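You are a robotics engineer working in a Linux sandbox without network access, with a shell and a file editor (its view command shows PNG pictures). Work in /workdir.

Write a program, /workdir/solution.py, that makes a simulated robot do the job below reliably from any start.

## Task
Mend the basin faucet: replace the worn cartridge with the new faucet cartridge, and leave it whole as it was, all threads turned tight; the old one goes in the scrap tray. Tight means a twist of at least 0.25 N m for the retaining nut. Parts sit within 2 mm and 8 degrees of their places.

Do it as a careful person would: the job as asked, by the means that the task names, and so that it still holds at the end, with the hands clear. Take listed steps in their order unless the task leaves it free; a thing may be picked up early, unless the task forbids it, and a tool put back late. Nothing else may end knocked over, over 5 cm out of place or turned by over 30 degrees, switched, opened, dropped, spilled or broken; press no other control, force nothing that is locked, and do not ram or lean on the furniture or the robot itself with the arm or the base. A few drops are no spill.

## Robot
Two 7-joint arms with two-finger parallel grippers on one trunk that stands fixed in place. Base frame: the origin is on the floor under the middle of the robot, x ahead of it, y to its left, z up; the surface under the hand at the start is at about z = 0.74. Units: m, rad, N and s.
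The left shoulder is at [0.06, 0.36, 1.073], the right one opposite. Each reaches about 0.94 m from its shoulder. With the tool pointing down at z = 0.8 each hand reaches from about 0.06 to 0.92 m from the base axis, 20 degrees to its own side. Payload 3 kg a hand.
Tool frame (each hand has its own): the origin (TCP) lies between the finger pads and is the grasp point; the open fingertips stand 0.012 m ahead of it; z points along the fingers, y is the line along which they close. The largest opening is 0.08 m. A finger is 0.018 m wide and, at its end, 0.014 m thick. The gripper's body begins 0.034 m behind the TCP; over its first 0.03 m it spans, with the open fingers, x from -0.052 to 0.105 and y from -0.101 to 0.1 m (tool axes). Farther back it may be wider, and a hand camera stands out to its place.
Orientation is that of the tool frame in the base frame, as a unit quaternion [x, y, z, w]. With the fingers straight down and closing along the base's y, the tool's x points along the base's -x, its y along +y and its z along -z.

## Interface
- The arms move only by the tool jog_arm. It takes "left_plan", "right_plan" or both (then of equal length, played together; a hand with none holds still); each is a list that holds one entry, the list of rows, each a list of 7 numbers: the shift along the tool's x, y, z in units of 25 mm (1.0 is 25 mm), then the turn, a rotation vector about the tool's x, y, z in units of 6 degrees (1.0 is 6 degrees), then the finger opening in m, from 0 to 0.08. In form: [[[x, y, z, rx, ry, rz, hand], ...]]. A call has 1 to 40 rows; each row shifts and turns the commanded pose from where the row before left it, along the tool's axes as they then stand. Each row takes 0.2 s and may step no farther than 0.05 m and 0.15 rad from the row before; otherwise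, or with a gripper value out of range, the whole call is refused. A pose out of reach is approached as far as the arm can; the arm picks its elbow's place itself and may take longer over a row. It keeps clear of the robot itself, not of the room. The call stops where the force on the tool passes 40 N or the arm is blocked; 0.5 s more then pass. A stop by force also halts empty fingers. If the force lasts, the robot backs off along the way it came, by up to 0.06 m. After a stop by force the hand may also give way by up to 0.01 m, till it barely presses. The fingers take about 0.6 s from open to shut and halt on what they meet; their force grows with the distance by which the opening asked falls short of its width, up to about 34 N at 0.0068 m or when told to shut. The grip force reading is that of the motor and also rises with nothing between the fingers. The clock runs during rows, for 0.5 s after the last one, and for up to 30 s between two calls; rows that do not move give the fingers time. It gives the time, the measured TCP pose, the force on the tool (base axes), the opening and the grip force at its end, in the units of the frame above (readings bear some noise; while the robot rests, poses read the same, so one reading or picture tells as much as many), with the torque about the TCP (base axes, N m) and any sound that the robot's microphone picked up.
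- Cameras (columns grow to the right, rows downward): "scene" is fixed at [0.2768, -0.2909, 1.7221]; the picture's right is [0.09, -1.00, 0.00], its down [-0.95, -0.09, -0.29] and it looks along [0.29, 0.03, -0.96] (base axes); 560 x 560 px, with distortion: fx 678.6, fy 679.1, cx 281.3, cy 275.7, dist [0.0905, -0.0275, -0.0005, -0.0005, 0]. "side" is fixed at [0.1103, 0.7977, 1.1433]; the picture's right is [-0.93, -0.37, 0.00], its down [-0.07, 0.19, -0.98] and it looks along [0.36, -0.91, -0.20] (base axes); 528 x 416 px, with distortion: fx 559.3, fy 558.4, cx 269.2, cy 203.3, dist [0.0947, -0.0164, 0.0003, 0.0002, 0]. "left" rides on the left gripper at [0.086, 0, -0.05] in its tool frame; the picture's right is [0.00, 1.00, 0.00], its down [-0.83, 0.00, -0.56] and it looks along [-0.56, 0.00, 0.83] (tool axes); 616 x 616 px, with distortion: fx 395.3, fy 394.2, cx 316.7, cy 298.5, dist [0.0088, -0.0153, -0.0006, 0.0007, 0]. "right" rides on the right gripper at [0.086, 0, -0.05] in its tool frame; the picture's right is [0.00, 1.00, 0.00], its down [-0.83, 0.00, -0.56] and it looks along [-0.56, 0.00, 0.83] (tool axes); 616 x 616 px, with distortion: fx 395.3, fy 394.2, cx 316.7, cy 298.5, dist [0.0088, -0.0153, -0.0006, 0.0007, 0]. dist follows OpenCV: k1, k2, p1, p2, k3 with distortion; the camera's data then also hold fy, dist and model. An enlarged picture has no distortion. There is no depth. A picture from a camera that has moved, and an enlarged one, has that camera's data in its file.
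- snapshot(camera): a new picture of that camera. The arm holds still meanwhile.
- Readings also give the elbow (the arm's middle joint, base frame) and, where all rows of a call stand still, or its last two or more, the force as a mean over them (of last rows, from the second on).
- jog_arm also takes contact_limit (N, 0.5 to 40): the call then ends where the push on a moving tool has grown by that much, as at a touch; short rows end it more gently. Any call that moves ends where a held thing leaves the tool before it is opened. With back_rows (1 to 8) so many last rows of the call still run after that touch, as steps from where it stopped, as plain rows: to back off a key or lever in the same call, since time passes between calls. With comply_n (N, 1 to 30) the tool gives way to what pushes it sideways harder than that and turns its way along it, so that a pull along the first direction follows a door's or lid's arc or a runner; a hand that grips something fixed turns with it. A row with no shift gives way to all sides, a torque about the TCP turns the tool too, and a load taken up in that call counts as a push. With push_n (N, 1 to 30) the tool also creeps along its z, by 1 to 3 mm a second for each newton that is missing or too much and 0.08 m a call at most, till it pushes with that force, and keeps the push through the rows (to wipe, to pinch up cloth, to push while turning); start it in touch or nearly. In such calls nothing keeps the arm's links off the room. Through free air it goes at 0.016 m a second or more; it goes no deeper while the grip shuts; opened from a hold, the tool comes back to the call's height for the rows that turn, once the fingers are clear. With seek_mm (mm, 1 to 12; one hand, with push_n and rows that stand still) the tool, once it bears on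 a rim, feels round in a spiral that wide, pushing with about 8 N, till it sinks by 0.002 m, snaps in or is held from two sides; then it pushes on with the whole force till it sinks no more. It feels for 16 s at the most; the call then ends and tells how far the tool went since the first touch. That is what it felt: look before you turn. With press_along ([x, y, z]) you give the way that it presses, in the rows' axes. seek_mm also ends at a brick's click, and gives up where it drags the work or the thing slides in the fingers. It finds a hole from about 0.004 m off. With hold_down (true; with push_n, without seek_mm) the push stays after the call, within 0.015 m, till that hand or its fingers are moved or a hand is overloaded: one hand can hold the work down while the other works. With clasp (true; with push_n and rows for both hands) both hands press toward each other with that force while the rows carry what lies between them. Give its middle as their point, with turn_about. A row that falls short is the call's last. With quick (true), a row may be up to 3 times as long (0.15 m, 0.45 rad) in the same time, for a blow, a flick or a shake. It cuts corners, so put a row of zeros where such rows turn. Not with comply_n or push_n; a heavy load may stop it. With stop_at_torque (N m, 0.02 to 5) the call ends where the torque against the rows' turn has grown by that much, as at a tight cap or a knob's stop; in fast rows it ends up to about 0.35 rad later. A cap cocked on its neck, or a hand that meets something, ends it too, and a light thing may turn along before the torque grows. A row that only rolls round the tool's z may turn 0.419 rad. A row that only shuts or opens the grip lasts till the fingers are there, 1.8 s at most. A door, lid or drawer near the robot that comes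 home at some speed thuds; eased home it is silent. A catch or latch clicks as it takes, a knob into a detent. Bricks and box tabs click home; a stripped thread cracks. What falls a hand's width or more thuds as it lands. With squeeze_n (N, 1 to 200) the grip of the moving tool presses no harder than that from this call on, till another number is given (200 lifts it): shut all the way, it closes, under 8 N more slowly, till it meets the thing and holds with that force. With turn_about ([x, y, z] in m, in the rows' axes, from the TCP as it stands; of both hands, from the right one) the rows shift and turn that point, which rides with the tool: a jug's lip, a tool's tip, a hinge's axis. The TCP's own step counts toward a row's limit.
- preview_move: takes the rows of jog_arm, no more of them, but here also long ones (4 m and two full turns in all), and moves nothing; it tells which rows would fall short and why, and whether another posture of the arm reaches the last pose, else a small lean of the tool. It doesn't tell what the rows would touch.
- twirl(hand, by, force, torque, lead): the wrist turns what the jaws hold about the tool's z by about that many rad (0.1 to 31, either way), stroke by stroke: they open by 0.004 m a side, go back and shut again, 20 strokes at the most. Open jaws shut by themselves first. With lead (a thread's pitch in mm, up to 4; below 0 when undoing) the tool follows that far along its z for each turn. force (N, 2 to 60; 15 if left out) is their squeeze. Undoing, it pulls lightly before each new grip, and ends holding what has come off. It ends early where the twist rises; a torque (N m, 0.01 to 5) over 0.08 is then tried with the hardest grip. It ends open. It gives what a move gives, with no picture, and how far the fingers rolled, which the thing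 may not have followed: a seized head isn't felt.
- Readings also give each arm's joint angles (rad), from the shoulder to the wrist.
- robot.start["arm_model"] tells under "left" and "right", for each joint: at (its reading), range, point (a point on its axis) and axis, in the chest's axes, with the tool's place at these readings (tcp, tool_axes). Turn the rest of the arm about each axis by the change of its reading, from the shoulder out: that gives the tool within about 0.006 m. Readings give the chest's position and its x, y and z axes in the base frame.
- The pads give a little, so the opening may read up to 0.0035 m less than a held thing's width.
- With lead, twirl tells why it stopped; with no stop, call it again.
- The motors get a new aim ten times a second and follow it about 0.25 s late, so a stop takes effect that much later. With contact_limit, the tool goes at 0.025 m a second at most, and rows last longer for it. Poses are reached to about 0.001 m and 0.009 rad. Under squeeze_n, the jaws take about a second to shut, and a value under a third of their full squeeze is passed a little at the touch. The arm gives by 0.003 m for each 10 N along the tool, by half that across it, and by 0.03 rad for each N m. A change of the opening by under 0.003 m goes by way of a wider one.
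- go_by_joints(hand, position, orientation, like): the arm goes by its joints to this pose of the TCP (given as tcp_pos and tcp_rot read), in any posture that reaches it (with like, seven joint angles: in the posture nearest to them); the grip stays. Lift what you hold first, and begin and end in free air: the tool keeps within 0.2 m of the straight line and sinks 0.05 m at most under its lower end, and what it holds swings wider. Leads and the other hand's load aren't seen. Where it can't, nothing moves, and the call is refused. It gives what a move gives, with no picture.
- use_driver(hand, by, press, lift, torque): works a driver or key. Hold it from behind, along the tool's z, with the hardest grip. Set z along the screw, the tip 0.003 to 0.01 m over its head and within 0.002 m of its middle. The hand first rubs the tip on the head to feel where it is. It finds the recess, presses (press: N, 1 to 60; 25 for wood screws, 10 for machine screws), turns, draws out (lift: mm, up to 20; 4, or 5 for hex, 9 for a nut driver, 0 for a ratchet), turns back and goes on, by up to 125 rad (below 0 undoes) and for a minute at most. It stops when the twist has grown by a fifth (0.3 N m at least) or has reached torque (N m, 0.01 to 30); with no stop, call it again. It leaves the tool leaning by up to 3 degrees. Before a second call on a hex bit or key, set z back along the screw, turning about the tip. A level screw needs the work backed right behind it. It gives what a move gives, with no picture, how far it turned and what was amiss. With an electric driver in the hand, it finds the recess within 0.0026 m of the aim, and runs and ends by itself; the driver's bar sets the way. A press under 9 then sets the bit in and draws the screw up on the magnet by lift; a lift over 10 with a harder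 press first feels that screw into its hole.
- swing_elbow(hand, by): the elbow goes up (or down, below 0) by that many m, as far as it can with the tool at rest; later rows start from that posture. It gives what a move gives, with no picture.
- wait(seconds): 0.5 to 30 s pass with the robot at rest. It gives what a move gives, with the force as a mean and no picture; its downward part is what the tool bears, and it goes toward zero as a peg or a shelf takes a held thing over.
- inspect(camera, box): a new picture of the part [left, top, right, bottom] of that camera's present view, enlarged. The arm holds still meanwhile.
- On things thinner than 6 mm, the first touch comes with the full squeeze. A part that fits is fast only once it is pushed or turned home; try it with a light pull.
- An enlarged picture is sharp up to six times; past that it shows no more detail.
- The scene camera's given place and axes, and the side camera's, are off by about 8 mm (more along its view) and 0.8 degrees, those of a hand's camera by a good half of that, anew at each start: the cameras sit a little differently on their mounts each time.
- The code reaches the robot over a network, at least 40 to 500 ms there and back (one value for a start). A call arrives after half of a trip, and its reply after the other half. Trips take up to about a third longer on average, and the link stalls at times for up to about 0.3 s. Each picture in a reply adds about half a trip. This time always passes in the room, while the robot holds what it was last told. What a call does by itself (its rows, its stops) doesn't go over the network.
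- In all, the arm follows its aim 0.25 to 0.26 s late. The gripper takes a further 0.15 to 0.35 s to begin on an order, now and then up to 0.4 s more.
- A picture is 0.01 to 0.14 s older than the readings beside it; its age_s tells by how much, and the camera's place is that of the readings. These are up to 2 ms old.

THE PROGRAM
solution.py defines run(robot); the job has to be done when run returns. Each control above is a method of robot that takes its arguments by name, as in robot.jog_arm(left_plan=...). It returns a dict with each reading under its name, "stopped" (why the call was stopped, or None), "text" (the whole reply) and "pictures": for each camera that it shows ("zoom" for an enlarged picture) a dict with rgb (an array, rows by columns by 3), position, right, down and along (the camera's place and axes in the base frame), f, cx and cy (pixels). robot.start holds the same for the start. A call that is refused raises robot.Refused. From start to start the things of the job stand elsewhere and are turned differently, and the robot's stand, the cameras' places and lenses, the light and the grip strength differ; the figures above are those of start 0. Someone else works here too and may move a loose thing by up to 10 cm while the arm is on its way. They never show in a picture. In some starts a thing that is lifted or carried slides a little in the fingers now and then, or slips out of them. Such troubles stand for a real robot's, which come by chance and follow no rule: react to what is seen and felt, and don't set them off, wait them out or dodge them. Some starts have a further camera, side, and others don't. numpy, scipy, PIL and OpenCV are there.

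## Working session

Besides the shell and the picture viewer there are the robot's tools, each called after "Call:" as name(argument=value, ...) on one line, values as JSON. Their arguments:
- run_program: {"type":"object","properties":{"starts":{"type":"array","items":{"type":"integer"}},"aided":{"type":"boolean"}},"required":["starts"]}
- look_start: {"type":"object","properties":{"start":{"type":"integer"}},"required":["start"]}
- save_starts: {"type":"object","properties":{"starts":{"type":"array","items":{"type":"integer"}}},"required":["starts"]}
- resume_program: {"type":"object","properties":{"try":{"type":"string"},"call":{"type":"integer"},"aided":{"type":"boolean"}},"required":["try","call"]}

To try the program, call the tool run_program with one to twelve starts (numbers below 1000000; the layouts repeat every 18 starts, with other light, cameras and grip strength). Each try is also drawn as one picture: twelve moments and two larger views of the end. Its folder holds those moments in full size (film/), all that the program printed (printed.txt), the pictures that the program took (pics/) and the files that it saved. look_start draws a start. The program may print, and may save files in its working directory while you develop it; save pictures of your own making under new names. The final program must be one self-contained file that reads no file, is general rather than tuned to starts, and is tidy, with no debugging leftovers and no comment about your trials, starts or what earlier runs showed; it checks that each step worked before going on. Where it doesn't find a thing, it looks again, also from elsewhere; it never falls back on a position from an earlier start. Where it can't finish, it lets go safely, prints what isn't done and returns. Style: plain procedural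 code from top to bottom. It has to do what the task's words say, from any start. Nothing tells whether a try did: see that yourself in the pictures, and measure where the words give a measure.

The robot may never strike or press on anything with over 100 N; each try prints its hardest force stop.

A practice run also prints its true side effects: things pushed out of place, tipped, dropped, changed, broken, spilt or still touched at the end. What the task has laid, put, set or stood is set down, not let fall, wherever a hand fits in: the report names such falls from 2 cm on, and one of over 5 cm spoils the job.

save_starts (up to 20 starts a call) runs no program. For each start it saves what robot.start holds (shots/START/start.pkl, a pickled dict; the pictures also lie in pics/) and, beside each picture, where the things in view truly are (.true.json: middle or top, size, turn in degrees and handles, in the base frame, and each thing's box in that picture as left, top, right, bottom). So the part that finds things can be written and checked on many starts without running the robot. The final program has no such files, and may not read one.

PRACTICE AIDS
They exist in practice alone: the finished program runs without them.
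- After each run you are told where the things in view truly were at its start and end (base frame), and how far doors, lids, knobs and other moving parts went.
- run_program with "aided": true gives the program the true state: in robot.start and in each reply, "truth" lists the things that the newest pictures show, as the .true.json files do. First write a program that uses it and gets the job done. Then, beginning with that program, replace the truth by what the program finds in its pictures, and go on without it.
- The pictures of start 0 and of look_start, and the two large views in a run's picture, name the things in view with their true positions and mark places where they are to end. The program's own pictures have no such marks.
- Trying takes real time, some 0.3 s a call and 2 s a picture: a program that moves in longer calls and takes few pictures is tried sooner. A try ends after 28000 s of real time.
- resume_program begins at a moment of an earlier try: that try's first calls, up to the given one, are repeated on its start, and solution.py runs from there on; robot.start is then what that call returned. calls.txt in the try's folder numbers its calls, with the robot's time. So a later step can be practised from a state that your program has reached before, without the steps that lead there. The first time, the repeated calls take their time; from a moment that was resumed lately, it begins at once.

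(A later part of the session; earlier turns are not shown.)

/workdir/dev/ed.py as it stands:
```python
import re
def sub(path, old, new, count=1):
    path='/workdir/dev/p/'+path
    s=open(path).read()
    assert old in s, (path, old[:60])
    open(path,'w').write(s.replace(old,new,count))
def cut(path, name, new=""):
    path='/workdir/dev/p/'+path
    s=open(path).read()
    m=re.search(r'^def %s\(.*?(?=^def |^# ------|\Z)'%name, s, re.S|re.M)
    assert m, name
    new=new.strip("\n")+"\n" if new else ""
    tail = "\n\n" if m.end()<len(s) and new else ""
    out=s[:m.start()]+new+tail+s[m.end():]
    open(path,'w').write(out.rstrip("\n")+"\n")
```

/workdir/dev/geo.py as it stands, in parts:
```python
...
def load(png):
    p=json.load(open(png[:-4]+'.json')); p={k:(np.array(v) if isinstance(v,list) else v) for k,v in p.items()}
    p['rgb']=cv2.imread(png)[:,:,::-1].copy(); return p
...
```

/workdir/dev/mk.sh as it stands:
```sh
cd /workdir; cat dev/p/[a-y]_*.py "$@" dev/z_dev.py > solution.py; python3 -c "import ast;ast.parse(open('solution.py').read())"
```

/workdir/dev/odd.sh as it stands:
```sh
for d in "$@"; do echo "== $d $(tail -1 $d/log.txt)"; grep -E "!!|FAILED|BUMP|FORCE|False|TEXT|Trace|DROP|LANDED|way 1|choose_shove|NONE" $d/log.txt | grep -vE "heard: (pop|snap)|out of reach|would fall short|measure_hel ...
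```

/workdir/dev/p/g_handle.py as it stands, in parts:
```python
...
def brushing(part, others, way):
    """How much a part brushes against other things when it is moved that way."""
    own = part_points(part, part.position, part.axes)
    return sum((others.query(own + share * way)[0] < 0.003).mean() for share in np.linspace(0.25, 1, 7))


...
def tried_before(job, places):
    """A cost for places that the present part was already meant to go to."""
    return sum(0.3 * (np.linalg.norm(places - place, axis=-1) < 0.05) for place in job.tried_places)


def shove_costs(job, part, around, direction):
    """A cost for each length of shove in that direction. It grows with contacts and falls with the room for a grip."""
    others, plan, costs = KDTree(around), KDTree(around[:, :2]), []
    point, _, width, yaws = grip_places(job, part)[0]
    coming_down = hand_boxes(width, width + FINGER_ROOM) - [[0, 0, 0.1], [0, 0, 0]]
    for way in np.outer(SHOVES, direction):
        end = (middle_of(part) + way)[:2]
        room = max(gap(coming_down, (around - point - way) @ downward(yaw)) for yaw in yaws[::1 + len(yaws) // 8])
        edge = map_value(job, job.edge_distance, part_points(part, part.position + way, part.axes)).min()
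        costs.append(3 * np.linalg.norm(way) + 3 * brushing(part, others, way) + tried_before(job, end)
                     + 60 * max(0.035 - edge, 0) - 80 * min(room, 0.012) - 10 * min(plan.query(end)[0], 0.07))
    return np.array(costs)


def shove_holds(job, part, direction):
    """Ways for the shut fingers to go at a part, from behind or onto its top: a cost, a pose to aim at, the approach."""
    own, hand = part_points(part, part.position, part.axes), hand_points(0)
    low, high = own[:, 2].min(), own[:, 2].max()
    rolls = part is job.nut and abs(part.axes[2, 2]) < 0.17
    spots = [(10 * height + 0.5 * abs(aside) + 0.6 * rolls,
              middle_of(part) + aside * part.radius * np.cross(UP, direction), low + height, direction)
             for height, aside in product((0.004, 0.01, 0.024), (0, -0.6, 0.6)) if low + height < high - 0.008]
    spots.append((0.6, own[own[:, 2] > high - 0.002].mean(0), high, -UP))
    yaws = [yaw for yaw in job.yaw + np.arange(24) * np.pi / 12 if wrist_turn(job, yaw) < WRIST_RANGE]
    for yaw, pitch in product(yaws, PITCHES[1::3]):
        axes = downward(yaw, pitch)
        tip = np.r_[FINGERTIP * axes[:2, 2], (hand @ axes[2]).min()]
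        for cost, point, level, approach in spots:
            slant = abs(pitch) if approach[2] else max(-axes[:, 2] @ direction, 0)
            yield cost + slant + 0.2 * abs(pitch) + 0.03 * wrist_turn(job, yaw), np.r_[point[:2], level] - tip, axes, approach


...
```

```bash
cd /workdir && python - <<'E'
exec(open('dev/ed.py').read())
sub('g_handle.py','''        costs.append(3 * np.linalg.norm(way) + 3 * brushing(part, others, way) + tried_before(job, end)
                     + 60 * max(0.035 - edge, 0) - 80 * min(room, 0.012) - 10 * min(plan.query(end)[0], 0.07))
''','''        gain = 80 * min(room, 0.012) + 10 * min(plan.query(end)[0], 0.07) \\
            + 4 * min(np.linalg.norm(end - job.faucet.position[:2]), 0.16)
        costs.append(3 * np.linalg.norm(way) + 3 * brushing(part, others, way) + tried_before(job, end)
                     + 60 * max(0.035 - edge, 0) - gain)
''')
sub('g_handle.py','''    rolls = part is job.nut and abs(part.axes[2, 2]) < 0.17
    spots = [(10 * height + 0.5 * abs(aside) + 0.6 * rolls,
''','''    rolls = part is not job.lever and abs(part.axes[2, 2]) < 0.6
    spots = [(10 * height + 0.5 * abs(aside) + 1.6 * (rolls and part is job.nut),
''')
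sub('g_handle.py','''    spots.append((0.6, own[''','''    spots.append((0.6 + rolls, own[''')
E
sh dev/mk.sh; (python dev/t_shove.py 0 6 >/tmp/o1 2>&1 & python dev/t_shove.py 6 12 >/tmp/o2 2>&1; wait); cat /tmp/o1 /tmp/o2; cat dev/mapview.py dev/x_torture.py
```

```text
[('lever', [72, 87, 0]), ('nut', [150, 64, 0]), ('worn cartridge', [16, -189, 4]), ('new cartridge', [173, -125, 0])]
new middle [75, -40, 17] axis [0.91 0.41 0.  ]
   shove from [29, -44, 38] yaw 90 pitch -17  way [80. -0.] (5+24 s)
   grip cost 1.66 way 1 (0 s)
new middle [78, -33, 17] axis [0.99 0.1  0.  ]
   shove from [35, -40, 39] yaw 90 pitch -34  way [80. -0.] (4+30 s)
   grip cost 1.15 way 0 (0 s)
new middle [95, 0, 17] axis [1. 0. 0.]
   grip cost 3.02 way 1 (2 s)
new middle [68, 24, 17] axis [-0.39  0.92  0.  ]
   shove from [32, 64, 38] yaw 75 pitch 17  way [ 14. -14.] (1+20 s)
   shove from [41, 30, 39] yaw -90 pitch -34  way [55. -0.] (1+31 s)
   grip cost 3.01 way 1 (3 s)
new middle [70, 5, 17] axis [-0.  1.  0.]
   shove from [54, 49, 39] yaw 90 pitch 34  way [  8. -18.] (2+34 s)
   shove from [76, 50, 25] yaw -90 pitch -34  way [  0. -20.] (2+35 s)
   shove from [45, -33, 39] yaw 90 pitch -34  way [80. -0.] (1+20 s)
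   grip cost 2.39 way 1 (2 s)
new middle [85, 0, 17] axis [0.71 0.71 0.  ]
   shove from [85, 45, 25] yaw -90 pitch -34  way [  0. -20.] (3+28 s)
   shove from [38, -25, 39] yaw 90 pitch -52  way [80. -0.] (3+22 s)
   grip cost 2.09 way 0 (1 s)
[('lever', [72, 87, 0]), ('nut', [150, 64, 0]), ('worn cartridge', [16, -189, 4]), ('new cartridge', [173, -125, 0])]
new middle [62, 50, 17] axis [ 0.17 -0.98  0.  ]
   shove from [23, 70, 38] yaw 75 pitch 17  way [ 51. -21.] (2+13 s)
   shove from [78, 69, 39] yaw -90 pitch -34  way [ 39. -39.] (1+12 s)
   grip cost 1.66 way 1 (0 s)
nut middle [70, 44, 12] axis [0. 0. 1.]
   shove from [71, 47, 43] yaw 75 pitch 17 TOP way [102.  42.] (26+8 s)
   grip cost 0.04 way 0 (0 s)
nut middle [70, 10, 12] axis [0. 0. 1.]
   shove from [70, 54, 25] yaw -90 pitch -34  way [  0. -20.] (19+34 s)
   shove from [74, -50, 25] yaw -75 pitch 34  way [ 8. 18.] (23+44 s)
   shove from [61, 52, 25] yaw -90 pitch -34  way [  8. -18.] (15+36 s)
   shove from [84, -51, 25] yaw -75 pitch 34  way [-0. 20.] (21+42 s)
nut middle [83, 50, 27] axis [1. 0. 0.]
   grip cost 2.05 way 0 (1 s)
lever middle [73, -28, 21] axis [-0.84  0.54  0.  ]
   shove from [33, -35, 39] yaw 90 pitch -34  way [110.  -0.] (1+4 s)
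   grip cost 2.27 way 0 (0 s)
new middle [-70, -225, 17] axis [1. 0. 0.]
   grip cost 1.36 way 0 (0 s)
"""mapview.py run...: the height map round the faucet, front down"""
exec(open('/workdir/dev/ds.py').read())
ims=[]
for run in sys.argv[1:]:
    C,J=pickle.load(open('runs/'+run+'/calls.pkl','rb')); job=SimpleNamespace(**J); job.held=None
    g=job.faucet.position+np.stack(np.meshgrid(np.arange(-.25,.25,.00125),np.arange(-.4,.3,.00125),[0],indexing='ij'),-1)[:,:,0]@job.faucet.axes.T
    h=map_value(job,height_map(job,0),g); raw=map_value(job,job.heights,g); e=map_value(job,job.edge_distance,g)
    im=np.uint8(np.dstack([np.clip(h/0.1,0,1)*255*(raw==0)+60*(e>0),np.clip(h/0.1,0,1)*200,np.clip(raw/0.1,0,1)*255]).clip(0,255)); cv2.putText(im,run,(5,20),0,0.6,(255,255,255)); ims.append(im[:,::-1])
sheet(ims,min(len(ims),2))


# practice only: drops parts round the faucet again and again
def mend_faucet(job):
    look_over_the_work(job)
    rng = np.random.default_rng(int(job.robot.start["pictures"]["scene"]["rgb"].sum()))
    alive = [job.lever, job.nut, job.new]
    for cycle in range(CYCLES):
        for part in list(alive):
            state = []

            def put(job):
                if state:
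                    return park(job)
                where = np.array([rng.uniform(0.02, 0.11), rng.choice([-1, 1]) * rng.uniform(0.01, 0.06), rng.uniform(0.05, 0.12)])
                axes = downward(job.neutral + rng.uniform(-1, 1))
                carry(job, job.faucet.position + job.faucet.axes @ where - axes @ job.in_hand[0], axes)
                state.append(_Proxy.t)
                job.robot.jog_arm(**{job.hand + "_plan": [[[0, 0, 0, 0, 0, 0, min(0.08, job.held.width + 0.03)]] * 3]})
                LOG("DROP", part.name, "from", ((held_pose(job)[0] - job.faucet.position) @ job.faucet.axes * 1000).round())
                for camera in ("scene", job.hand):
                    job.robot.snapshot(camera=camera)
                    t = _truth(job.held.name)
                    if t:
                        LOG("LANDED", ((t[0] - job.faucet.position) @ job.faucet.axes * 1000).round(), "yaw %.0f tilt %s" % (np.degrees(back_yaw(t[1]) - job.yaw), t[2]))
                        break
                jog(job, [[0, 0, 0, 0, 0, 0, job.opening]])

            def arrived(job, part):
                if not (state and is_parked(job, part)):
                    return False
                chosen = choose_grip(job, part)
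                return bool(chosen) and chosen.cost < 0.9 and not chosen.way.any()

            try:
                if not on_axis(job, part):
                    find(job, part)
                bring(job, part, put, arrived)
                LOG("CYCLE OK", part.name, "%.0f s" % (_Proxy.t - state[0]))
            except GiveUp as why:
                LOG("CYCLE LOST", part.name, why)
                alive.remove(part)
                if job.held:
                    lower_to(job, job.table, force=5, step=0.004)
                    release(job)
                if on_axis(job, job.lever) or over_faucet(job, job.lever):
                    return


CYCLES = 2
```

```bash
cd /workdir && cat dev/seg.sh dev/calls.py; sed -n '55,64p;166,174p' runs/053_start288/calls.txt | cut -c1-330; grep -nE "#(5[0-9]|6[0-5]|16[0-9]|17[0-9]) " runs/053_start288/log.txt | cut -c1-170
```

```text
# seg.sh run from to
awk -v a=$2 -v b=$3 '{n=substr($2,2)+0; if(n>=a&&n<=b) print}' runs/$1/log.txt | grep -vE "would fall short|ELBOW|heard: (thud|pop|snap)|Slipped" | sed 's/ cartridge//; s/choose_//; s/  */ /g; s/\[ /[/g; s/^ *[0-9.]* //; s/ truetilt / T/' | cut -c1-${4:-120}
import pickle,sys,numpy as np
from scipy.spatial.transform import Rotation
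np.set_printoptions(linewidth=220,suppress=True)
C,J=pickle.load(open(sys.argv[1]+'/calls.pkl','rb')); h=J['hand']
a,b=(int(sys.argv[2]),int(sys.argv[3])) if len(sys.argv)>2 else (0,len(C))
for i,(n,kw,r,st) in enumerate(C):
    if not a<=i+1<=b: continue
    if h+'_tcp_pos' not in r: print(i+1,n,kw.get('camera')); continue
    R=Rotation.from_quat(r[h+'_tcp_rot']).as_matrix()
    o={k:v for k,v in kw.items() if 'plan' not in k}; nrows=len(kw.get(h+'_plan',[[]])[0])
    print(i+1,'%.1f'%r['time_s'],nrows,np.array(r[h+'_tcp_pos']),'y%.1f'%np.degrees(np.arctan2(-R[1,0],-R[0,0])),'t%.0f'%np.degrees(np.arccos(min(1,-R[2,2]))),'F',np.array(r[h+'_ft_force']),'T',np.array(r[h+'_torque']),'w',r[h+'_grip_width'],'E',np.array(r[h+'_elbow']).round(2),*([np.array(r[h+'_joint angles']).round(2)] if len(sys.argv)>4 else []),o or '',(r['stopped'] or '')[:70])
55 133.0 s inspect
56 139.7 s jog_arm
57 140.6 s jog_arm
58 142.9 s jog_arm
59 144.1 s jog_arm
60 145.6 s jog_arm
61 146.5 s jog_arm
62 149.0 s jog_arm
63 151.5 s jog_arm
64 152.4 s jog_arm
166 383.2 s jog_arm
167 383.4 s snapshot
168 384.6 s jog_arm
169 389.7 s jog_arm
170 394.1 s jog_arm
171 397.4 s jog_arm
172 400.4 s jog_arm
173 401.2 s jog_arm
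174 405.1 s jog_arm
7: 132.4 #55 find lever at [71.5 95.6 -0. ] y63 t0 ERR [-0.4 -0.3 -0.4] y0.3 truetilt 0
8: 132.4 #55 bring DONE lever
9: 144.1 #59 FORCE stopped in row 1 (right hand): the force on the tool passed its limit at 40 N (t
10: 144.1 #59 stroke 0  the force on the tool passed 
33: 367.2 #164 check_place True nut at [150.7  64.9  -0. ] y-117 t0 ERR [ 1.5 -0.  -0.1] y-110.0 truetilt 0
34: 383.2 #167 measure_held True nut at [  0.3  -0.3 153.5] y-80 t0 ERR [0.9 0.3 0.4] y-110.4 truetilt 0 inhand [-0.6  0.2 17.3]
35: 394.1 #170 FORCE stopped in row 19 (right hand): the force on the tool passed its limit at 40 N (
36: 394.1 #170 lower_to nut at [ 0.4 -0.1 91.4] y-80 t0
37: 394.1 #170 lower_into_place True
```

```bash
cd /workdir && python dev/calls.py runs/053_start288 56 66; python dev/calls.py runs/053_start288 168 176; python - <<'E'
import pickle
C,J=pickle.load(open('/workdir/runs/053_start288/calls.pkl','rb'))
for i in (58,169): print(C[i][2]['stopped'])
E
```

```text
56 139.7 26 [ 0.6406 -0.3191  0.8748] y-50.2 t0 F [ 0.2 -0.2  0.7] T [0.01 0.02 0.01] w 0.0759 E [ 0.25 -0.34  1.34]  
57 140.6 1 [ 0.6404 -0.3201  0.8749] y-50.2 t0 F [0.3 0.  1.3] T [-0.02 -0.01  0.  ] w 0.0759 E [ 0.25 -0.33  1.34]  
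58 142.9 8 [ 0.6412 -0.3201  0.8457] y-50.2 t0 F [ 0.2 -0.2  0.2] T [-0.01 -0.02 -0.04] w 0.0759 E [ 0.27 -0.33  1.32] {'contact_limit': 5} 
59 144.1 7 [ 0.6404 -0.3204  0.8455] y-50.2 t0 F [ 0.5  0.1 -0.4] T [-0.07  0.19 -0.03] w 0.053 E [ 0.27 -0.33  1.32]  stopped in row 1 (right hand): the force on the tool passed its limit 
60 145.6 2 [ 0.6403 -0.3205  0.8442] y-50.2 t0 F [-0.4 -0.2  0.2] T [ 0.   -0.01  0.02] w 0.0659 E [ 0.27 -0.33  1.32]  
61 146.5 1 [ 0.6404 -0.3195  0.8455] y-50.2 t0 F [ 0.3  0.5 -0.8] T [-0.01 -0.02 -0.02] w 0.0659 E [ 0.27 -0.33  1.32]  
62 149.0 7 [ 0.6401 -0.3199  0.8458] y50.1 t0 F [-3.2 -0.3  0.8] T [-0.08  0.   -0.04] w 0.053 E [ 0.27 -0.37  1.32]  
63 151.5 7 [ 0.6402 -0.3202  0.8449] y-50.2 t0 F [ 0.4 -0.8  0.3] T [ 0.04 -0.04 -0.01] w 0.0658 E [ 0.27 -0.33  1.32]  
64 152.4 1 [ 0.6404 -0.32    0.8448] y-49.7 t0 F [ 0.1 -0.4 -0.4] T [0.02 0.02 0.01] w 0.0658 E [ 0.27 -0.33  1.32]  
65 155.0 7 [ 0.6403 -0.3197  0.8452] y50.1 t0 F [ 0.2 -0.2 -0.5] T [-0.32 -0.37 -0.08] w 0.054 E [ 0.27 -0.37  1.32]  
66 157.2 7 [ 0.6407 -0.3205  0.8452] y-50.3 t0 F [-0.9 -0.8 -0.3] T [0.01 0.04 0.01] w 0.0657 E [ 0.27 -0.33  1.32]  
168 384.6 1 [ 0.6395 -0.3205  0.9108] y49.7 t0 F [ 0.3 -0.1 -1.4] T [ 0.01  0.01 -0.03] w 0.0531 E [ 0.23 -0.37  1.35]  
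169 389.7 22 [ 0.6396 -0.3217  0.876 ] y50.2 t0 F [ 0.3 -0.7 -1.4] T [0.01 0.04 0.02] w 0.0531 E [ 0.25 -0.37  1.34] {'contact_limit': 3.5} 
170 394.1 22 [ 0.6395 -0.3205  0.8486] y50.2 t0 F [ 1.4  0.7 -1.5] T [0.04 0.   0.  ] w 0.0522 E [ 0.26 -0.37  1.33] {'contact_limit': 3.5} stopped in row 19 (right hand): the force on the tool passed its limit
171 397.4 13 [ 0.6397 -0.3196  0.8484] y-49.9 t1 F [-2.4  1.5  3.5] T [-0.03  0.1   0.03] w 0.052 E [ 0.27 -0.33  1.33] {'stop_at_torque': 0.5, 'push_n': 5} 
172 400.4 7 [ 0.6385 -0.3212  0.8461] y50.3 t0 F [ 0.4 -0.5  0.1] T [ 0.   -0.01 -0.02] w 0.0659 E [ 0.27 -0.37  1.32]  
173 401.2 1 [ 0.6402 -0.3199  0.8474] y50.2 t0 F [ 0.4  0.9 -0.4] T [-0.07  0.02  0.01] w 0.0659 E [ 0.27 -0.37  1.32]  
174 405.1 14 [ 0.6404 -0.3203  0.847 ] y-50.2 t0 F [ 0.6  0.5 -0.2] T [0.07 0.07 0.03] w 0.0538 E [ 0.27 -0.32  1.32] {'stop_at_torque': 0.5} 
175 407.6 7 [ 0.64   -0.321   0.8476] y50.3 t0 F [ 0.1  0.3 -0.1] T [ 0.01 -0.02 -0.02] w 0.0659 E [ 0.27 -0.37  1.32]  
176 408.5 1 [ 0.6403 -0.3203  0.8477] y50.1 t0 F [-0.7 -0.4 -0.4] T [-0.01 -0.04 -0.03] w 0.0659 E [ 0.27 -0.37  1.33]  
stopped in row 1 (right hand): the force on the tool passed its limit at 40 N (the readings are from after the stop); the commanded pose is now the measured one
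stopped in row 19 (right hand): the force on the tool passed its limit at 40 N (the readings are from after the stop); the commanded pose is now the measured one
```

Call:
run_program(starts=[293,284,279,289,340,341,342,343,344,345,346,347], aided=true)

```text
start 293: the program ran to its end; ended at 481 s after 249 calls; force stops 0; side effects: none; picture: runs/056_start293/film.png
truly, at the start (base frame, m): faucet cartridge middle [0.426, -0.095, 0.773], turned -133.0 degrees; retaining nut middle [0.59, -0.32, 0.839], turned -90.0 degrees; faucet lever middle [0.559, -0.32, 0.88], turned -90.0 degrees; worn cartridge middle [0.588, -0.32, 0.843], turned -90.0 degrees; scrap tray top [0.58, -0.132, 0.744], turned 124.0 degrees; number zero tile middle [0.475, 0.017, 0.789], turned -90.0 degrees; number three tile middle [0.475, 0.058, 0.789], turned -90.0 degrees; number nine tile middle [0.475, 0.099, 0.789], turned -90.0 degrees; oak number board middle [0.6, 0.14, 0.757], turned -90.0 degrees; scrap tray middle [0.58, -0.132, 0.757], turned 124.0 degrees; number one tile middle [0.475, 0.14, 0.789], turned -90.0 degrees; number six tile middle [0.475, 0.181, 0.789], turned -90.0 degrees; leaflet middle [0.796, -0.243, 0.873], turned -88.0 degrees; tile holder middle [0.475, 0.14, 0.754], turned -90.0 degrees; number zero tile middle [0.475, 0.222, 0.789], turned -90.0 degrees; number eight tile middle [0.475, 0.263, 0.789], turned -90.0 degrees
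truly, at the end (base frame, m): faucet cartridge middle [0.588, -0.32, 0.843], turned -90.0 degrees; retaining nut middle [0.59, -0.32, 0.839], turned -95.0 degrees; faucet lever middle [0.559, -0.32, 0.88], turned -90.0 degrees; worn cartridge middle [0.578, -0.131, 0.777], turned -93.0 degrees; scrap tray top [0.58, -0.132, 0.744], turned 124.0 degrees; leaflet middle [0.796, -0.243, 0.873], turned -88.0 degrees; scrap tray middle [0.58, -0.132, 0.757], turned 124.0 degrees; number six tile middle [0.475, 0.181, 0.789], turned -90.0 degrees; number zero tile middle [0.475, 0.222, 0.789], turned -90.0 degrees; number one tile middle [0.475, 0.14, 0.789], turned -90.0 degrees; number eight tile middle [0.475, 0.263, 0.789], turned -90.0 degrees; number nine tile middle [0.475, 0.099, 0.789], turned -90.0 degrees; number three tile middle [0.475, 0.058, 0.789], turned -90.0 degrees; number zero tile middle [0.475, 0.017, 0.789], turned -90.0 degrees; tile holder middle [0.475, 0.14, 0.754], turned -90.0 degrees

start 284: the program ran to its end; ended at 497 s after 257 calls; force stops 0; side effects: none; picture: runs/056_start284/film.png
truly, at the start (base frame, m): faucet cartridge middle [0.434, -0.18, 0.773], turned -111.0 degrees; retaining nut middle [0.54, -0.32, 0.839], turned -90.0 degrees; faucet lever middle [0.509, -0.32, 0.88], turned -90.0 degrees; worn cartridge middle [0.538, -0.32, 0.843], turned -90.0 degrees; scrap tray top [0.575, -0.13, 0.744], turned -87.0 degrees; number zero tile middle [0.425, 0.017, 0.789], turned -90.0 degrees; number three tile middle [0.425, 0.058, 0.789], turned -90.0 degrees; number nine tile middle [0.425, 0.099, 0.789], turned -90.0 degrees; number one tile middle [0.425, 0.14, 0.789], turned -90.0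 degrees; number six tile middle [0.425, 0.181, 0.789], turned -90.0 degrees; scrap tray middle [0.575, -0.13, 0.757], turned -87.0 degrees; tile holder middle [0.425, 0.14, 0.754], turned -90.0 degrees; number zero tile middle [0.425, 0.222, 0.789], turned -90.0 degrees; oak number board middle [0.55, 0.14, 0.757], turned -90.0 degrees; leaflet middle [0.769, -0.346, 0.873], turned -88.0 degrees
truly, at the end (base frame, m): faucet cartridge middle [0.539, -0.321, 0.843], turned -90.0 degrees; retaining nut middle [0.54, -0.32, 0.839], turned -95.0 degrees; faucet lever middle [0.509, -0.32, 0.88], turned -90.0 degrees; worn cartridge middle [0.574, -0.13, 0.777], turned -94.0 degrees; scrap tray top [0.575, -0.13, 0.744], turned -87.0 degrees; leaflet middle [0.769, -0.346, 0.873], turned -88.0 degrees; scrap tray middle [0.575, -0.13, 0.757], turned -87.0 degrees; number nine tile middle [0.425, 0.099, 0.789], turned -90.0 degrees; number one tile middle [0.425, 0.14, 0.789], turned -90.0 degrees; number three tile middle [0.425, 0.058, 0.789], turned -90.0 degrees; number six tile middle [0.425, 0.181, 0.789], turned -90.0 degrees; number zero tile middle [0.425, 0.017, 0.789], turned -90.0 degrees; number zero tile middle [0.425, 0.222, 0.789], turned -90.0 degrees; number eight tile middle [0.425, 0.263, 0.789], turned -90.0 degrees; tile holder middle [0.425, 0.14, 0.754], turned -90.0 degrees

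start 279: the program ran to its end; ended at 486 s after 247 calls; force stops 0; side effects: none; picture: runs/056_start279/film.png
truly, at the start (base frame, m): faucet cartridge middle [0.43, -0.19, 0.773], turned -34.0 degrees; retaining nut middle [0.54, -0.32, 0.839], turned -90.0 degrees; faucet lever middle [0.509, -0.32, 0.88], turned -90.0 degrees; worn cartridge middle [0.538, -0.32, 0.843], turned -90.0 degrees; scrap tray top [0.575, -0.13, 0.744], turned -87.0 degrees; number zero tile middle [0.425, 0.017, 0.789], turned -90.0 degrees; number three tile middle [0.425, 0.058, 0.789], turned -90.0 degrees; number nine tile middle [0.425, 0.099, 0.789], turned -90.0 degrees; scrap tray middle [0.575, -0.13, 0.757], turned -87.0 degrees; number one tile middle [0.425, 0.14, 0.789], turned -90.0 degrees; oak number board middle [0.55, 0.14, 0.757], turned -90.0 degrees; number six tile middle [0.425, 0.181, 0.789], turned -90.0 degrees; tile holder middle [0.425, 0.14, 0.754], turned -90.0 degrees
truly, at the end (base frame, m): faucet cartridge middle [0.538, -0.32, 0.843], turned -90.0 degrees; retaining nut middle [0.54, -0.32, 0.839], turned -85.0 degrees; faucet lever middle [0.509, -0.32, 0.88], turned -90.0 degrees; worn cartridge middle [0.574, -0.131, 0.777], turned -92.0 degrees; scrap tray top [0.575, -0.13, 0.744], turned -87.0 degrees; leaflet middle [0.764, -0.386, 0.873], turned -87.0 degrees; scrap tray middle [0.575, -0.13, 0.757], turned -87.0 degrees; number one tile middle [0.425, 0.14, 0.789], turned -90.0 degrees; number six tile middle [0.425, 0.181, 0.789], turned -90.0 degrees; number nine tile middle [0.425, 0.099, 0.789], turned -90.0 degrees; number three tile middle [0.425, 0.058, 0.789], turned -90.0 degrees; number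 zero tile middle [0.425, 0.017, 0.789], turned -90.0 degrees; tile holder middle [0.425, 0.14, 0.754], turned -90.0 degrees

start 289: the program ran to its end; ended at 619 s after 315 calls; force stops 0; side effects: none; picture: runs/056_start289/film.png
truly, at the start (base frame, m): faucet cartridge middle [0.685, 0.191, 0.773], turned 175.0 degrees; retaining nut middle [0.75, 0.297, 0.839], turned -45.0 degrees; faucet lever middle [0.728, 0.275, 0.88], turned -45.0 degrees; worn cartridge middle [0.748, 0.296, 0.843], turned -45.0 degrees; scrap tray top [0.64, 0.456, 0.744], turned -42.0 degrees; number zero tile middle [0.43, 0.454, 0.789], turned -45.0 degrees; number three tile middle [0.401, 0.483, 0.789], turned -45.0 degrees; number nine tile middle [0.372, 0.512, 0.789], turned -45.0 degrees; number one tile middle [0.343, 0.541, 0.789], turned -45.0 degrees; number six tile middle [0.314, 0.57, 0.789], turned -45.0 degrees; tile holder middle [0.343, 0.541, 0.754], turned -45.0 degrees; number zero tile middle [0.285, 0.599, 0.789], turned -45.0 degrees; oak number board middle [0.431, 0.629, 0.757], turned -45.0 degrees; scrap tray middle [0.64, 0.456, 0.757], turned -42.0 degrees; number eight tile middle [0.256, 0.628, 0.789], turned -45.0 degrees
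truly, at the end (base frame, m): faucet cartridge middle [0.749, 0.295, 0.843], turned -45.0 degrees; retaining nut middle [0.75, 0.297, 0.839], turned -46.0 degrees; faucet lever middle [0.728, 0.275, 0.88], turned -45.0 degrees; worn cartridge middle [0.639, 0.453, 0.777], turned -44.0 degrees; scrap tray top [0.64, 0.456, 0.744], turned -42.0 degrees; leaflet middle [0.931, 0.456, 0.873], turned -44.0 degrees; scrap tray middle [0.64, 0.456, 0.757], turned -42.0 degrees; number zero tile middle [0.43, 0.454, 0.789], turned -45.0 degrees

start 340: the program ran to its end; ended at 510 s after 244 calls; force stops 0; side effects: none; picture: runs/056_start340/film.png
truly, at the start (base frame, m): faucet cartridge middle [0.468, -0.193, 0.773], turned 168.0 degrees; retaining nut middle [0.64, -0.32, 0.839], turned -90.0 degrees; faucet lever middle [0.609, -0.32, 0.88], turned -90.0 degrees; worn cartridge middle [0.638, -0.32, 0.843], turned -90.0 degrees; scrap tray top [0.623, -0.132, 0.744], turned -89.0 degrees; number zero tile middle [0.525, 0.017, 0.789], turned -90.0 degrees; number three tile middle [0.525, 0.058, 0.789], turned -90.0 degrees; number nine tile middle [0.525, 0.099, 0.789], turned -90.0 degrees; number one tile middle [0.525, 0.14, 0.789], turned -90.0 degrees; measuring jug middle [0.22, -0.773, 1.02], turned 180.0 degrees; number six tile middle [0.525, 0.181, 0.789], turned -90.0 degrees; tile holder middle [0.525, 0.14, 0.754], turned -90.0 degrees; number zero tile middle [0.525, 0.222, 0.789], turned -90.0 degrees; number eight tile middle [0.525, 0.263, 0.789], turned -90.0 degrees; oak number board middle [0.65, 0.14, 0.757], turned -90.0 degrees; scrap tray middle [0.623, -0.132, 0.757], turned -89.0 degrees
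truly, at the end (base frame, m): faucet cartridge middle [0.638, -0.32, 0.843], turned -91.0 degrees; retaining nut middle [0.64, -0.32, 0.839], turned -78.0 degrees; faucet lever middle [0.609, -0.32, 0.88], turned -90.0 degrees; worn cartridge middle [0.622, -0.132, 0.777], turned -86.0 degrees; scrap tray top [0.623, -0.132, 0.744], turned -89.0 degrees; leaflet middle [0.818, -0.422, 0.873], turned -91.0 degrees; scrap tray middle [0.623, -0.132, 0.757], turned -89.0 degrees; number one tile middle [0.525, 0.14, 0.789], turned -90.0 degrees; number six tile middle [0.525, 0.181, 0.789], turned -90.0 degrees; number nine tile middle [0.525, 0.099, 0.789], turned -90.0 degrees; number zero tile middle [0.525, 0.017, 0.789], turned -90.0 degrees; number zero tile middle [0.525, 0.222, 0.789], turned -90.0 degrees; number three tile middle [0.525, 0.058, 0.789], turned -90.0 degrees; number eight tile middle [0.525, 0.263, 0.789], turned -90.0 degrees

start 341: the program ran to its end; ended at 674 s after 331 calls; force stops 0; side effects: none; picture: runs/056_start341/film.png
truly, at the start (base frame, m): faucet cartridge middle [0.471, -0.378, 0.773], turned 175.0 degrees; retaining nut middle [0.54, -0.32, 0.839], turned -90.0 degrees; faucet lever middle [0.509, -0.32, 0.88], turned -90.0 degrees; worn cartridge middle [0.538, -0.32, 0.843], turned -90.0 degrees; scrap tray top [0.575, -0.13, 0.744], turned -87.0 degrees; number zero tile middle [0.425, 0.017, 0.789], turned -90.0 degrees; number three tile middle [0.425, 0.058, 0.789], turned -90.0 degrees; number nine tile middle [0.425, 0.099, 0.789], turned -90.0 degrees; number one tile middle [0.425, 0.14, 0.789], turned -90.0 degrees; number six tile middle [0.425, 0.181, 0.789], turned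 -90.0 degrees; tile holder middle [0.425, 0.14, 0.754], turned -90.0 degrees; scrap tray middle [0.575, -0.13, 0.757], turned -87.0 degrees; number zero tile middle [0.425, 0.222, 0.789], turned -90.0 degrees; oak number board middle [0.55, 0.14, 0.757], turned -90.0 degrees; measuring jug middle [0.12, -0.773, 1.02], turned 180.0 degrees
truly, at the end (base frame, m): faucet cartridge middle [0.539, -0.32, 0.843], turned -90.0 degrees; retaining nut middle [0.54, -0.32, 0.839], turned -86.0 degrees; faucet lever middle [0.509, -0.32, 0.88], turned -90.0 degrees; worn cartridge middle [0.577, -0.13, 0.777], turned -94.0 degrees; scrap tray top [0.575, -0.13, 0.744], turned -87.0 degrees; leaflet middle [0.775, -0.224, 0.873], turned -93.0 degrees; scrap tray middle [0.575, -0.13, 0.757], turned -87.0 degrees; number nine tile middle [0.425, 0.099, 0.789], turned -90.0 degrees; number one tile middle [0.425, 0.14, 0.789], turned -90.0 degrees; number three tile middle [0.425, 0.058, 0.789], turned -90.0 degrees; number six tile middle [0.425, 0.181, 0.789], turned -90.0 degrees; number zero tile middle [0.425, 0.017, 0.789], turned -90.0 degrees; number zero tile middle [0.425, 0.222, 0.789], turned -90.0 degrees; tile holder middle [0.425, 0.14, 0.754], turned -90.0 degrees

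start 342: the program ran to its end; ended at 485 s after 259 calls; force stops 0; side effects: none; picture: runs/056_start342/film.png
truly, at the start (base frame, m): faucet cartridge middle [0.546, -0.277, 0.773], turned -152.0 degrees; retaining nut middle [0.64, -0.32, 0.839], turned -90.0 degrees; faucet lever middle [0.609, -0.32, 0.88], turned -90.0 degrees; worn cartridge middle [0.638, -0.32, 0.843], turned -90.0 degrees; scrap tray top [0.554, -0.123, 0.744], turned -123.0 degrees; number zero tile middle [0.525, 0.017, 0.789], turned -90.0 degrees; number three tile middle [0.525, 0.058, 0.789], turned -90.0 degrees; number nine tile middle [0.525, 0.099, 0.789], turned -90.0 degrees; scrap tray middle [0.554, -0.123, 0.757], turned -123.0 degrees; number one tile middle [0.525, 0.14, 0.789], turned -90.0 degrees; number six tile middle [0.525, 0.181, 0.789], turned -90.0 degrees; tile holder middle [0.525, 0.14, 0.754], turned -90.0 degrees; measuring jug middle [0.22, -0.773, 1.02], turned 180.0 degrees; number zero tile middle [0.525, 0.222, 0.789], turned -90.0 degrees; number eight tile middle [0.525, 0.263, 0.789], turned -90.0 degrees; oak number board middle [0.65, 0.14, 0.757], turned -90.0 degrees
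truly, at the end (base frame, m): faucet cartridge middle [0.638, -0.321, 0.843], turned -90.0 degrees; retaining nut middle [0.64, -0.32, 0.839], turned -82.0 degrees; faucet lever middle [0.609, -0.32, 0.88], turned -90.0 degrees; worn cartridge middle [0.552, -0.123, 0.777], turned -95.0 degrees; scrap tray top [0.554, -0.123, 0.744], turned -123.0 degrees; leaflet middle [0.834, -0.388, 0.873], turned -95.0 degrees; scrap tray middle [0.554, -0.123, 0.757], turned -123.0 degrees; number zero tile middle [0.525, 0.017, 0.789], turned -90.0 degrees; number nine tile middle [0.525, 0.099, 0.789], turned -90.0 degrees; number one tile middle [0.525, 0.14, 0.789], turned -90.0 degrees; number three tile middle [0.525, 0.058, 0.789], turned -90.0 degrees; number six tile middle [0.525, 0.181, 0.789], turned -90.0 degrees

start 343: the program ran to its end; ended at 567 s after 283 calls; force stops 0; side effects: none; picture: runs/056_start343/film.png
truly, at the start (base frame, m): faucet cartridge middle [0.685, 0.191, 0.773], turned 175.0 degrees; retaining nut middle [0.75, 0.297, 0.839], turned -45.0 degrees; faucet lever middle [0.728, 0.275, 0.88], turned -45.0 degrees; worn cartridge middle [0.748, 0.296, 0.843], turned -45.0 degrees; scrap tray top [0.64, 0.456, 0.744], turned -42.0 degrees; number zero tile middle [0.43, 0.454, 0.789], turned -45.0 degrees; number three tile middle [0.401, 0.483, 0.789], turned -45.0 degrees; number nine tile middle [0.372, 0.512, 0.789], turned -45.0 degrees; number one tile middle [0.343, 0.541, 0.789], turned -45.0 degrees; tile holder middle [0.343, 0.541, 0.754], turned -45.0 degrees; scrap tray middle [0.64, 0.456, 0.757], turned -42.0 degrees; oak number board middle [0.431, 0.629, 0.757], turned -45.0 degrees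; measuring jug middle [0.773, -0.32, 1.02], turned -135.0 degrees
truly, at the end (base frame, m): faucet cartridge middle [0.749, 0.296, 0.843], turned -45.0 degrees; retaining nut middle [0.75, 0.297, 0.839], turned -56.0 degrees; faucet lever middle [0.728, 0.275, 0.88], turned -45.0 degrees; worn cartridge middle [0.639, 0.456, 0.777], turned -43.0 degrees; scrap tray top [0.64, 0.456, 0.744], turned -42.0 degrees; leaflet middle [0.931, 0.456, 0.873], turned -44.0 degrees; scrap tray middle [0.64, 0.456, 0.757], turned -42.0 degrees; number zero tile middle [0.43, 0.454, 0.789], turned -45.0 degrees

start 344: the program ran to its end; ended at 518 s after 247 calls; force stops 0; side effects: none; picture: runs/056_start344/film.png
truly, at the start (base frame, m): faucet cartridge middle [0.463, -0.182, 0.773], turned -138.0 degrees; retaining nut middle [0.64, -0.32, 0.839], turned -90.0 degrees; faucet lever middle [0.609, -0.32, 0.88], turned -90.0 degrees; worn cartridge middle [0.638, -0.32, 0.843], turned -90.0 degrees; scrap tray top [0.675, -0.13, 0.744], turned -87.0 degrees; number zero tile middle [0.525, 0.017, 0.789], turned -90.0 degrees; number three tile middle [0.525, 0.058, 0.789], turned -90.0 degrees; number nine tile middle [0.525, 0.099, 0.789], turned -90.0 degrees; measuring jug middle [0.22, -0.773, 1.02], turned 180.0 degrees; number one tile middle [0.525, 0.14, 0.789], turned -90.0 degrees; number six tile middle [0.525, 0.181, 0.789], turned -90.0 degrees; tile holder middle [0.525, 0.14, 0.754], turned -90.0 degrees; number zero tile middle [0.525, 0.222, 0.789], turned -90.0 degrees; oak number board middle [0.65, 0.14, 0.757], turned -90.0 degrees; scrap tray middle [0.675, -0.13, 0.757], turned -87.0 degrees; number eight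 tile middle [0.525, 0.263, 0.789], turned -90.0 degrees
truly, at the end (base frame, m): faucet cartridge middle [0.638, -0.321, 0.843], turned -90.0 degrees; retaining nut middle [0.64, -0.32, 0.839], turned -81.0 degrees; faucet lever middle [0.609, -0.32, 0.88], turned -90.0 degrees; worn cartridge middle [0.675, -0.129, 0.777], turned -95.0 degrees; scrap tray top [0.675, -0.13, 0.744], turned -87.0 degrees; leaflet middle [0.876, -0.366, 0.873], turned -92.0 degrees; scrap tray middle [0.675, -0.13, 0.757], turned -87.0 degrees; number one tile middle [0.525, 0.14, 0.789], turned -90.0 degrees; number six tile middle [0.525, 0.181, 0.789], turned -90.0 degrees; number nine tile middle [0.525, 0.099, 0.789], turned -90.0 degrees; number zero tile middle [0.525, 0.017, 0.789], turned -90.0 degrees; number zero tile middle [0.525, 0.222, 0.789], turned -90.0 degrees; number three tile middle [0.525, 0.058, 0.789], turned -90.0 degrees; number eight tile middle [0.525, 0.263, 0.789], turned -90.0 degrees

start 345: the program ran to its end; ended at 562 s after 282 calls; force stops 0; side effects: none; picture: runs/056_start345/film.png
truly, at the start (base frame, m): faucet cartridge middle [0.535, -0.375, 0.773], turned -171.0 degrees; retaining nut middle [0.64, -0.32, 0.839], turned -90.0 degrees; faucet lever middle [0.609, -0.32, 0.88], turned -90.0 degrees; worn cartridge middle [0.638, -0.32, 0.843], turned -90.0 degrees; scrap tray top [0.643, -0.144, 0.744], turned 81.0 degrees; number zero tile middle [0.525, 0.017, 0.789], turned -90.0 degrees; number three tile middle [0.525, 0.058, 0.789], turned -90.0 degrees; number nine tile middle [0.525, 0.099, 0.789], turned -90.0 degrees; number one tile middle [0.525, 0.14, 0.789], turned -90.0 degrees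; measuring jug middle [0.22, -0.773, 1.02], turned 180.0 degrees; number six tile middle [0.525, 0.181, 0.789], turned -90.0 degrees; tile holder middle [0.525, 0.14, 0.754], turned -90.0 degrees; number zero tile middle [0.525, 0.222, 0.789], turned -90.0 degrees; scrap tray middle [0.643, -0.144, 0.757], turned 81.0 degrees; number eight tile middle [0.525, 0.263, 0.789], turned -90.0 degrees; oak number board middle [0.65, 0.14, 0.757], turned -90.0 degrees
truly, at the end (base frame, m): faucet cartridge middle [0.638, -0.32, 0.843], turned -90.0 degrees; retaining nut middle [0.64, -0.32, 0.839], turned 51.0 degrees; faucet lever middle [0.609, -0.32, 0.88], turned -90.0 degrees; worn cartridge middle [0.643, -0.142, 0.777], turned -94.0 degrees; scrap tray top [0.643, -0.144, 0.744], turned 81.0 degrees; leaflet middle [0.857, -0.235, 0.873], turned -89.0 degrees; scrap tray middle [0.643, -0.144, 0.757], turned 81.0 degrees; number zero tile middle [0.525, 0.017, 0.789], turned -90.0 degrees; number nine tile middle [0.525, 0.099, 0.789], turned -90.0 degrees; number one tile middle [0.525, 0.14, 0.789], turned -90.0 degrees; number three tile middle [0.525, 0.058, 0.789], turned -90.0 degrees; number six tile middle [0.525, 0.181, 0.789], turned -90.0 degrees

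start 346: the program ran to its end; ended at 501 s after 250 calls; force stops 0; side effects: none; picture: runs/056_start346/film.png
truly, at the start (base frame, m): faucet cartridge middle [0.463, -0.22, 0.773], turned 121.0 degrees; retaining nut middle [0.64, -0.32, 0.839], turned -90.0 degrees; faucet lever middle [0.609, -0.32, 0.88], turned -90.0 degrees; worn cartridge middle [0.638, -0.32, 0.843], turned -90.0 degrees; scrap tray top [0.591, -0.144, 0.744], turned -75.0 degrees; number three tile middle [0.525, 0.058, 0.789], turned -90.0 degrees; number zero tile middle [0.525, 0.017, 0.789], turned -90.0 degrees; number nine tile middle [0.525, 0.099, 0.789], turned -90.0 degrees; number one tile middle [0.525, 0.14, 0.789], turned -90.0 degrees; number six tile middle [0.525, 0.181, 0.789], turned -90.0 degrees; oak number board middle [0.65, 0.14, 0.757], turned -90.0 degrees; tile holder middle [0.525, 0.14, 0.754], turned -90.0 degrees; number zero tile middle [0.525, 0.222, 0.789], turned -90.0 degrees; number eight tile middle [0.525, 0.263, 0.789], turned -90.0 degrees; scrap tray middle [0.591, -0.144, 0.757], turned -75.0 degrees; measuring jug middle [0.22, -0.773, 1.02], turned 180.0 degrees
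truly, at the end (base frame, m): faucet cartridge middle [0.638, -0.321, 0.843], turned -90.0 degrees; retaining nut middle [0.64, -0.32, 0.839], turned -80.0 degrees; faucet lever middle [0.609, -0.32, 0.88], turned -90.0 degrees; worn cartridge middle [0.591, -0.145, 0.777], turned -85.0 degrees; scrap tray top [0.591, -0.144, 0.744], turned -75.0 degrees; leaflet middle [0.816, -0.253, 0.873], turned -100.0 degrees; scrap tray middle [0.591, -0.144, 0.757], turned -75.0 degrees; number six tile middle [0.525, 0.181, 0.789], turned -90.0 degrees; number zero tile middle [0.525, 0.222, 0.789], turned -90.0 degrees; number one tile middle [0.525, 0.14, 0.789], turned -90.0 degrees; number eight tile middle [0.525, 0.263, 0.789], turned -90.0 degrees; number nine tile middle [0.525, 0.099, 0.789], turned -90.0 degrees; number zero tile middle [0.525, 0.017, 0.789], turned -90.0 degrees; number three tile middle [0.525, 0.058, 0.789], turned -90.0 degrees; tile holder middle [0.525, 0.14, 0.754], turned -90.0 degrees

start 347: the program ran to its end; ended at 528 s after 287 calls; force stops 0; side effects: none; picture: runs/056_start347/film.png
truly, at the start (base frame, m): faucet cartridge middle [0.426, -0.095, 0.773], turned -133.0 degrees; retaining nut middle [0.59, -0.32, 0.839], turned -90.0 degrees; faucet lever middle [0.559, -0.32, 0.88], turned -90.0 degrees; worn cartridge middle [0.588, -0.32, 0.843], turned -90.0 degrees; scrap tray top [0.58, -0.132, 0.744], turned 124.0 degrees; number zero tile middle [0.475, 0.017, 0.789], turned -90.0 degrees; number three tile middle [0.475, 0.058, 0.789], turned -90.0 degrees; number nine tile middle [0.475, 0.099, 0.789], turned -90.0 degrees; number one tile middle [0.475, 0.14, 0.789], turned -90.0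 degrees; number six tile middle [0.475, 0.181, 0.789], turned -90.0 degrees; measuring jug middle [0.17, -0.773, 1.02], turned 180.0 degrees; tile holder middle [0.475, 0.14, 0.754], turned -90.0 degrees; number zero tile middle [0.475, 0.222, 0.789], turned -90.0 degrees
truly, at the end (base frame, m): faucet cartridge middle [0.588, -0.32, 0.843], turned -90.0 degrees; retaining nut middle [0.59, -0.32, 0.839], turned -83.0 degrees; faucet lever middle [0.559, -0.32, 0.88], turned -90.0 degrees; worn cartridge middle [0.578, -0.132, 0.777], turned -86.0 degrees; scrap tray top [0.58, -0.132, 0.744], turned 124.0 degrees; leaflet middle [0.796, -0.243, 0.873], turned -88.0 degrees; scrap tray middle [0.58, -0.132, 0.757], turned 124.0 degrees; number zero tile middle [0.475, 0.017, 0.789], turned -90.0 degrees; number nine tile middle [0.475, 0.099, 0.789], turned -90.0 degrees; number three tile middle [0.475, 0.058, 0.789], turned -90.0 degrees; number one tile middle [0.475, 0.14, 0.789], turned -90.0 degrees; number six tile middle [0.475, 0.181, 0.789], turned -90.0 degrees; number zero tile middle [0.475, 0.222, 0.789], turned -90.0 degrees
```

```bash
cd /workdir && cp -r dev/p dev/p_v9 && sh dev/odd.sh runs/056_*; python dev/mapview.py 056_start284 056_start342 056_start343 056_start345
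```

```text
== runs/056_start279  486.0 #247 END
== runs/056_start284  496.6 #257 END
== runs/056_start289  619.2 #315 END
#131 grip NONE
#133 shove at [0.086 0.052 0.025] yaw -45 pitch -34 way [0.051 -0.021 0. ] 
#139 take_loose FAILED
#143 grip NONE
#147 shove at [0.086 0.053 0.025] yaw -45 pitch -34 way [0.051 -0.021 0. ] 
#154 take_loose FAILED
#158 grip NONE
#162 shove at [0.086 0.053 0.025] yaw -45 pitch -34 way [0.051 -0.021 0. ] 
#168 take_loose FAILED
#173 grip yaw 85 pitch 17 way 1 cost 1.47
#183 lower_into_place False
== runs/056_start293  480.5 #249 END
== runs/056_start340  510.3 #244 END
== runs/056_start341  673.8 #331 END
#268 lower_into_place False
== runs/056_start342  484.8 #259 END
== runs/056_start343  567.3 #283 END
#133 grip NONE
#135 shove at [0.085 0.052 0.025] yaw -45 pitch -34 way [0.051 -0.021 0. ] 
#141 take_loose FAILED
#146 grip yaw 85 pitch 17 way 1 cost 1.47
#155 lower_into_place False
== runs/056_start344  518.3 #247 END
== runs/056_start345  562.4 #282 END
#96 !! lift Slipped()
== runs/056_start346  500.4 #250 END
== runs/056_start347  527.7 #287 END
```

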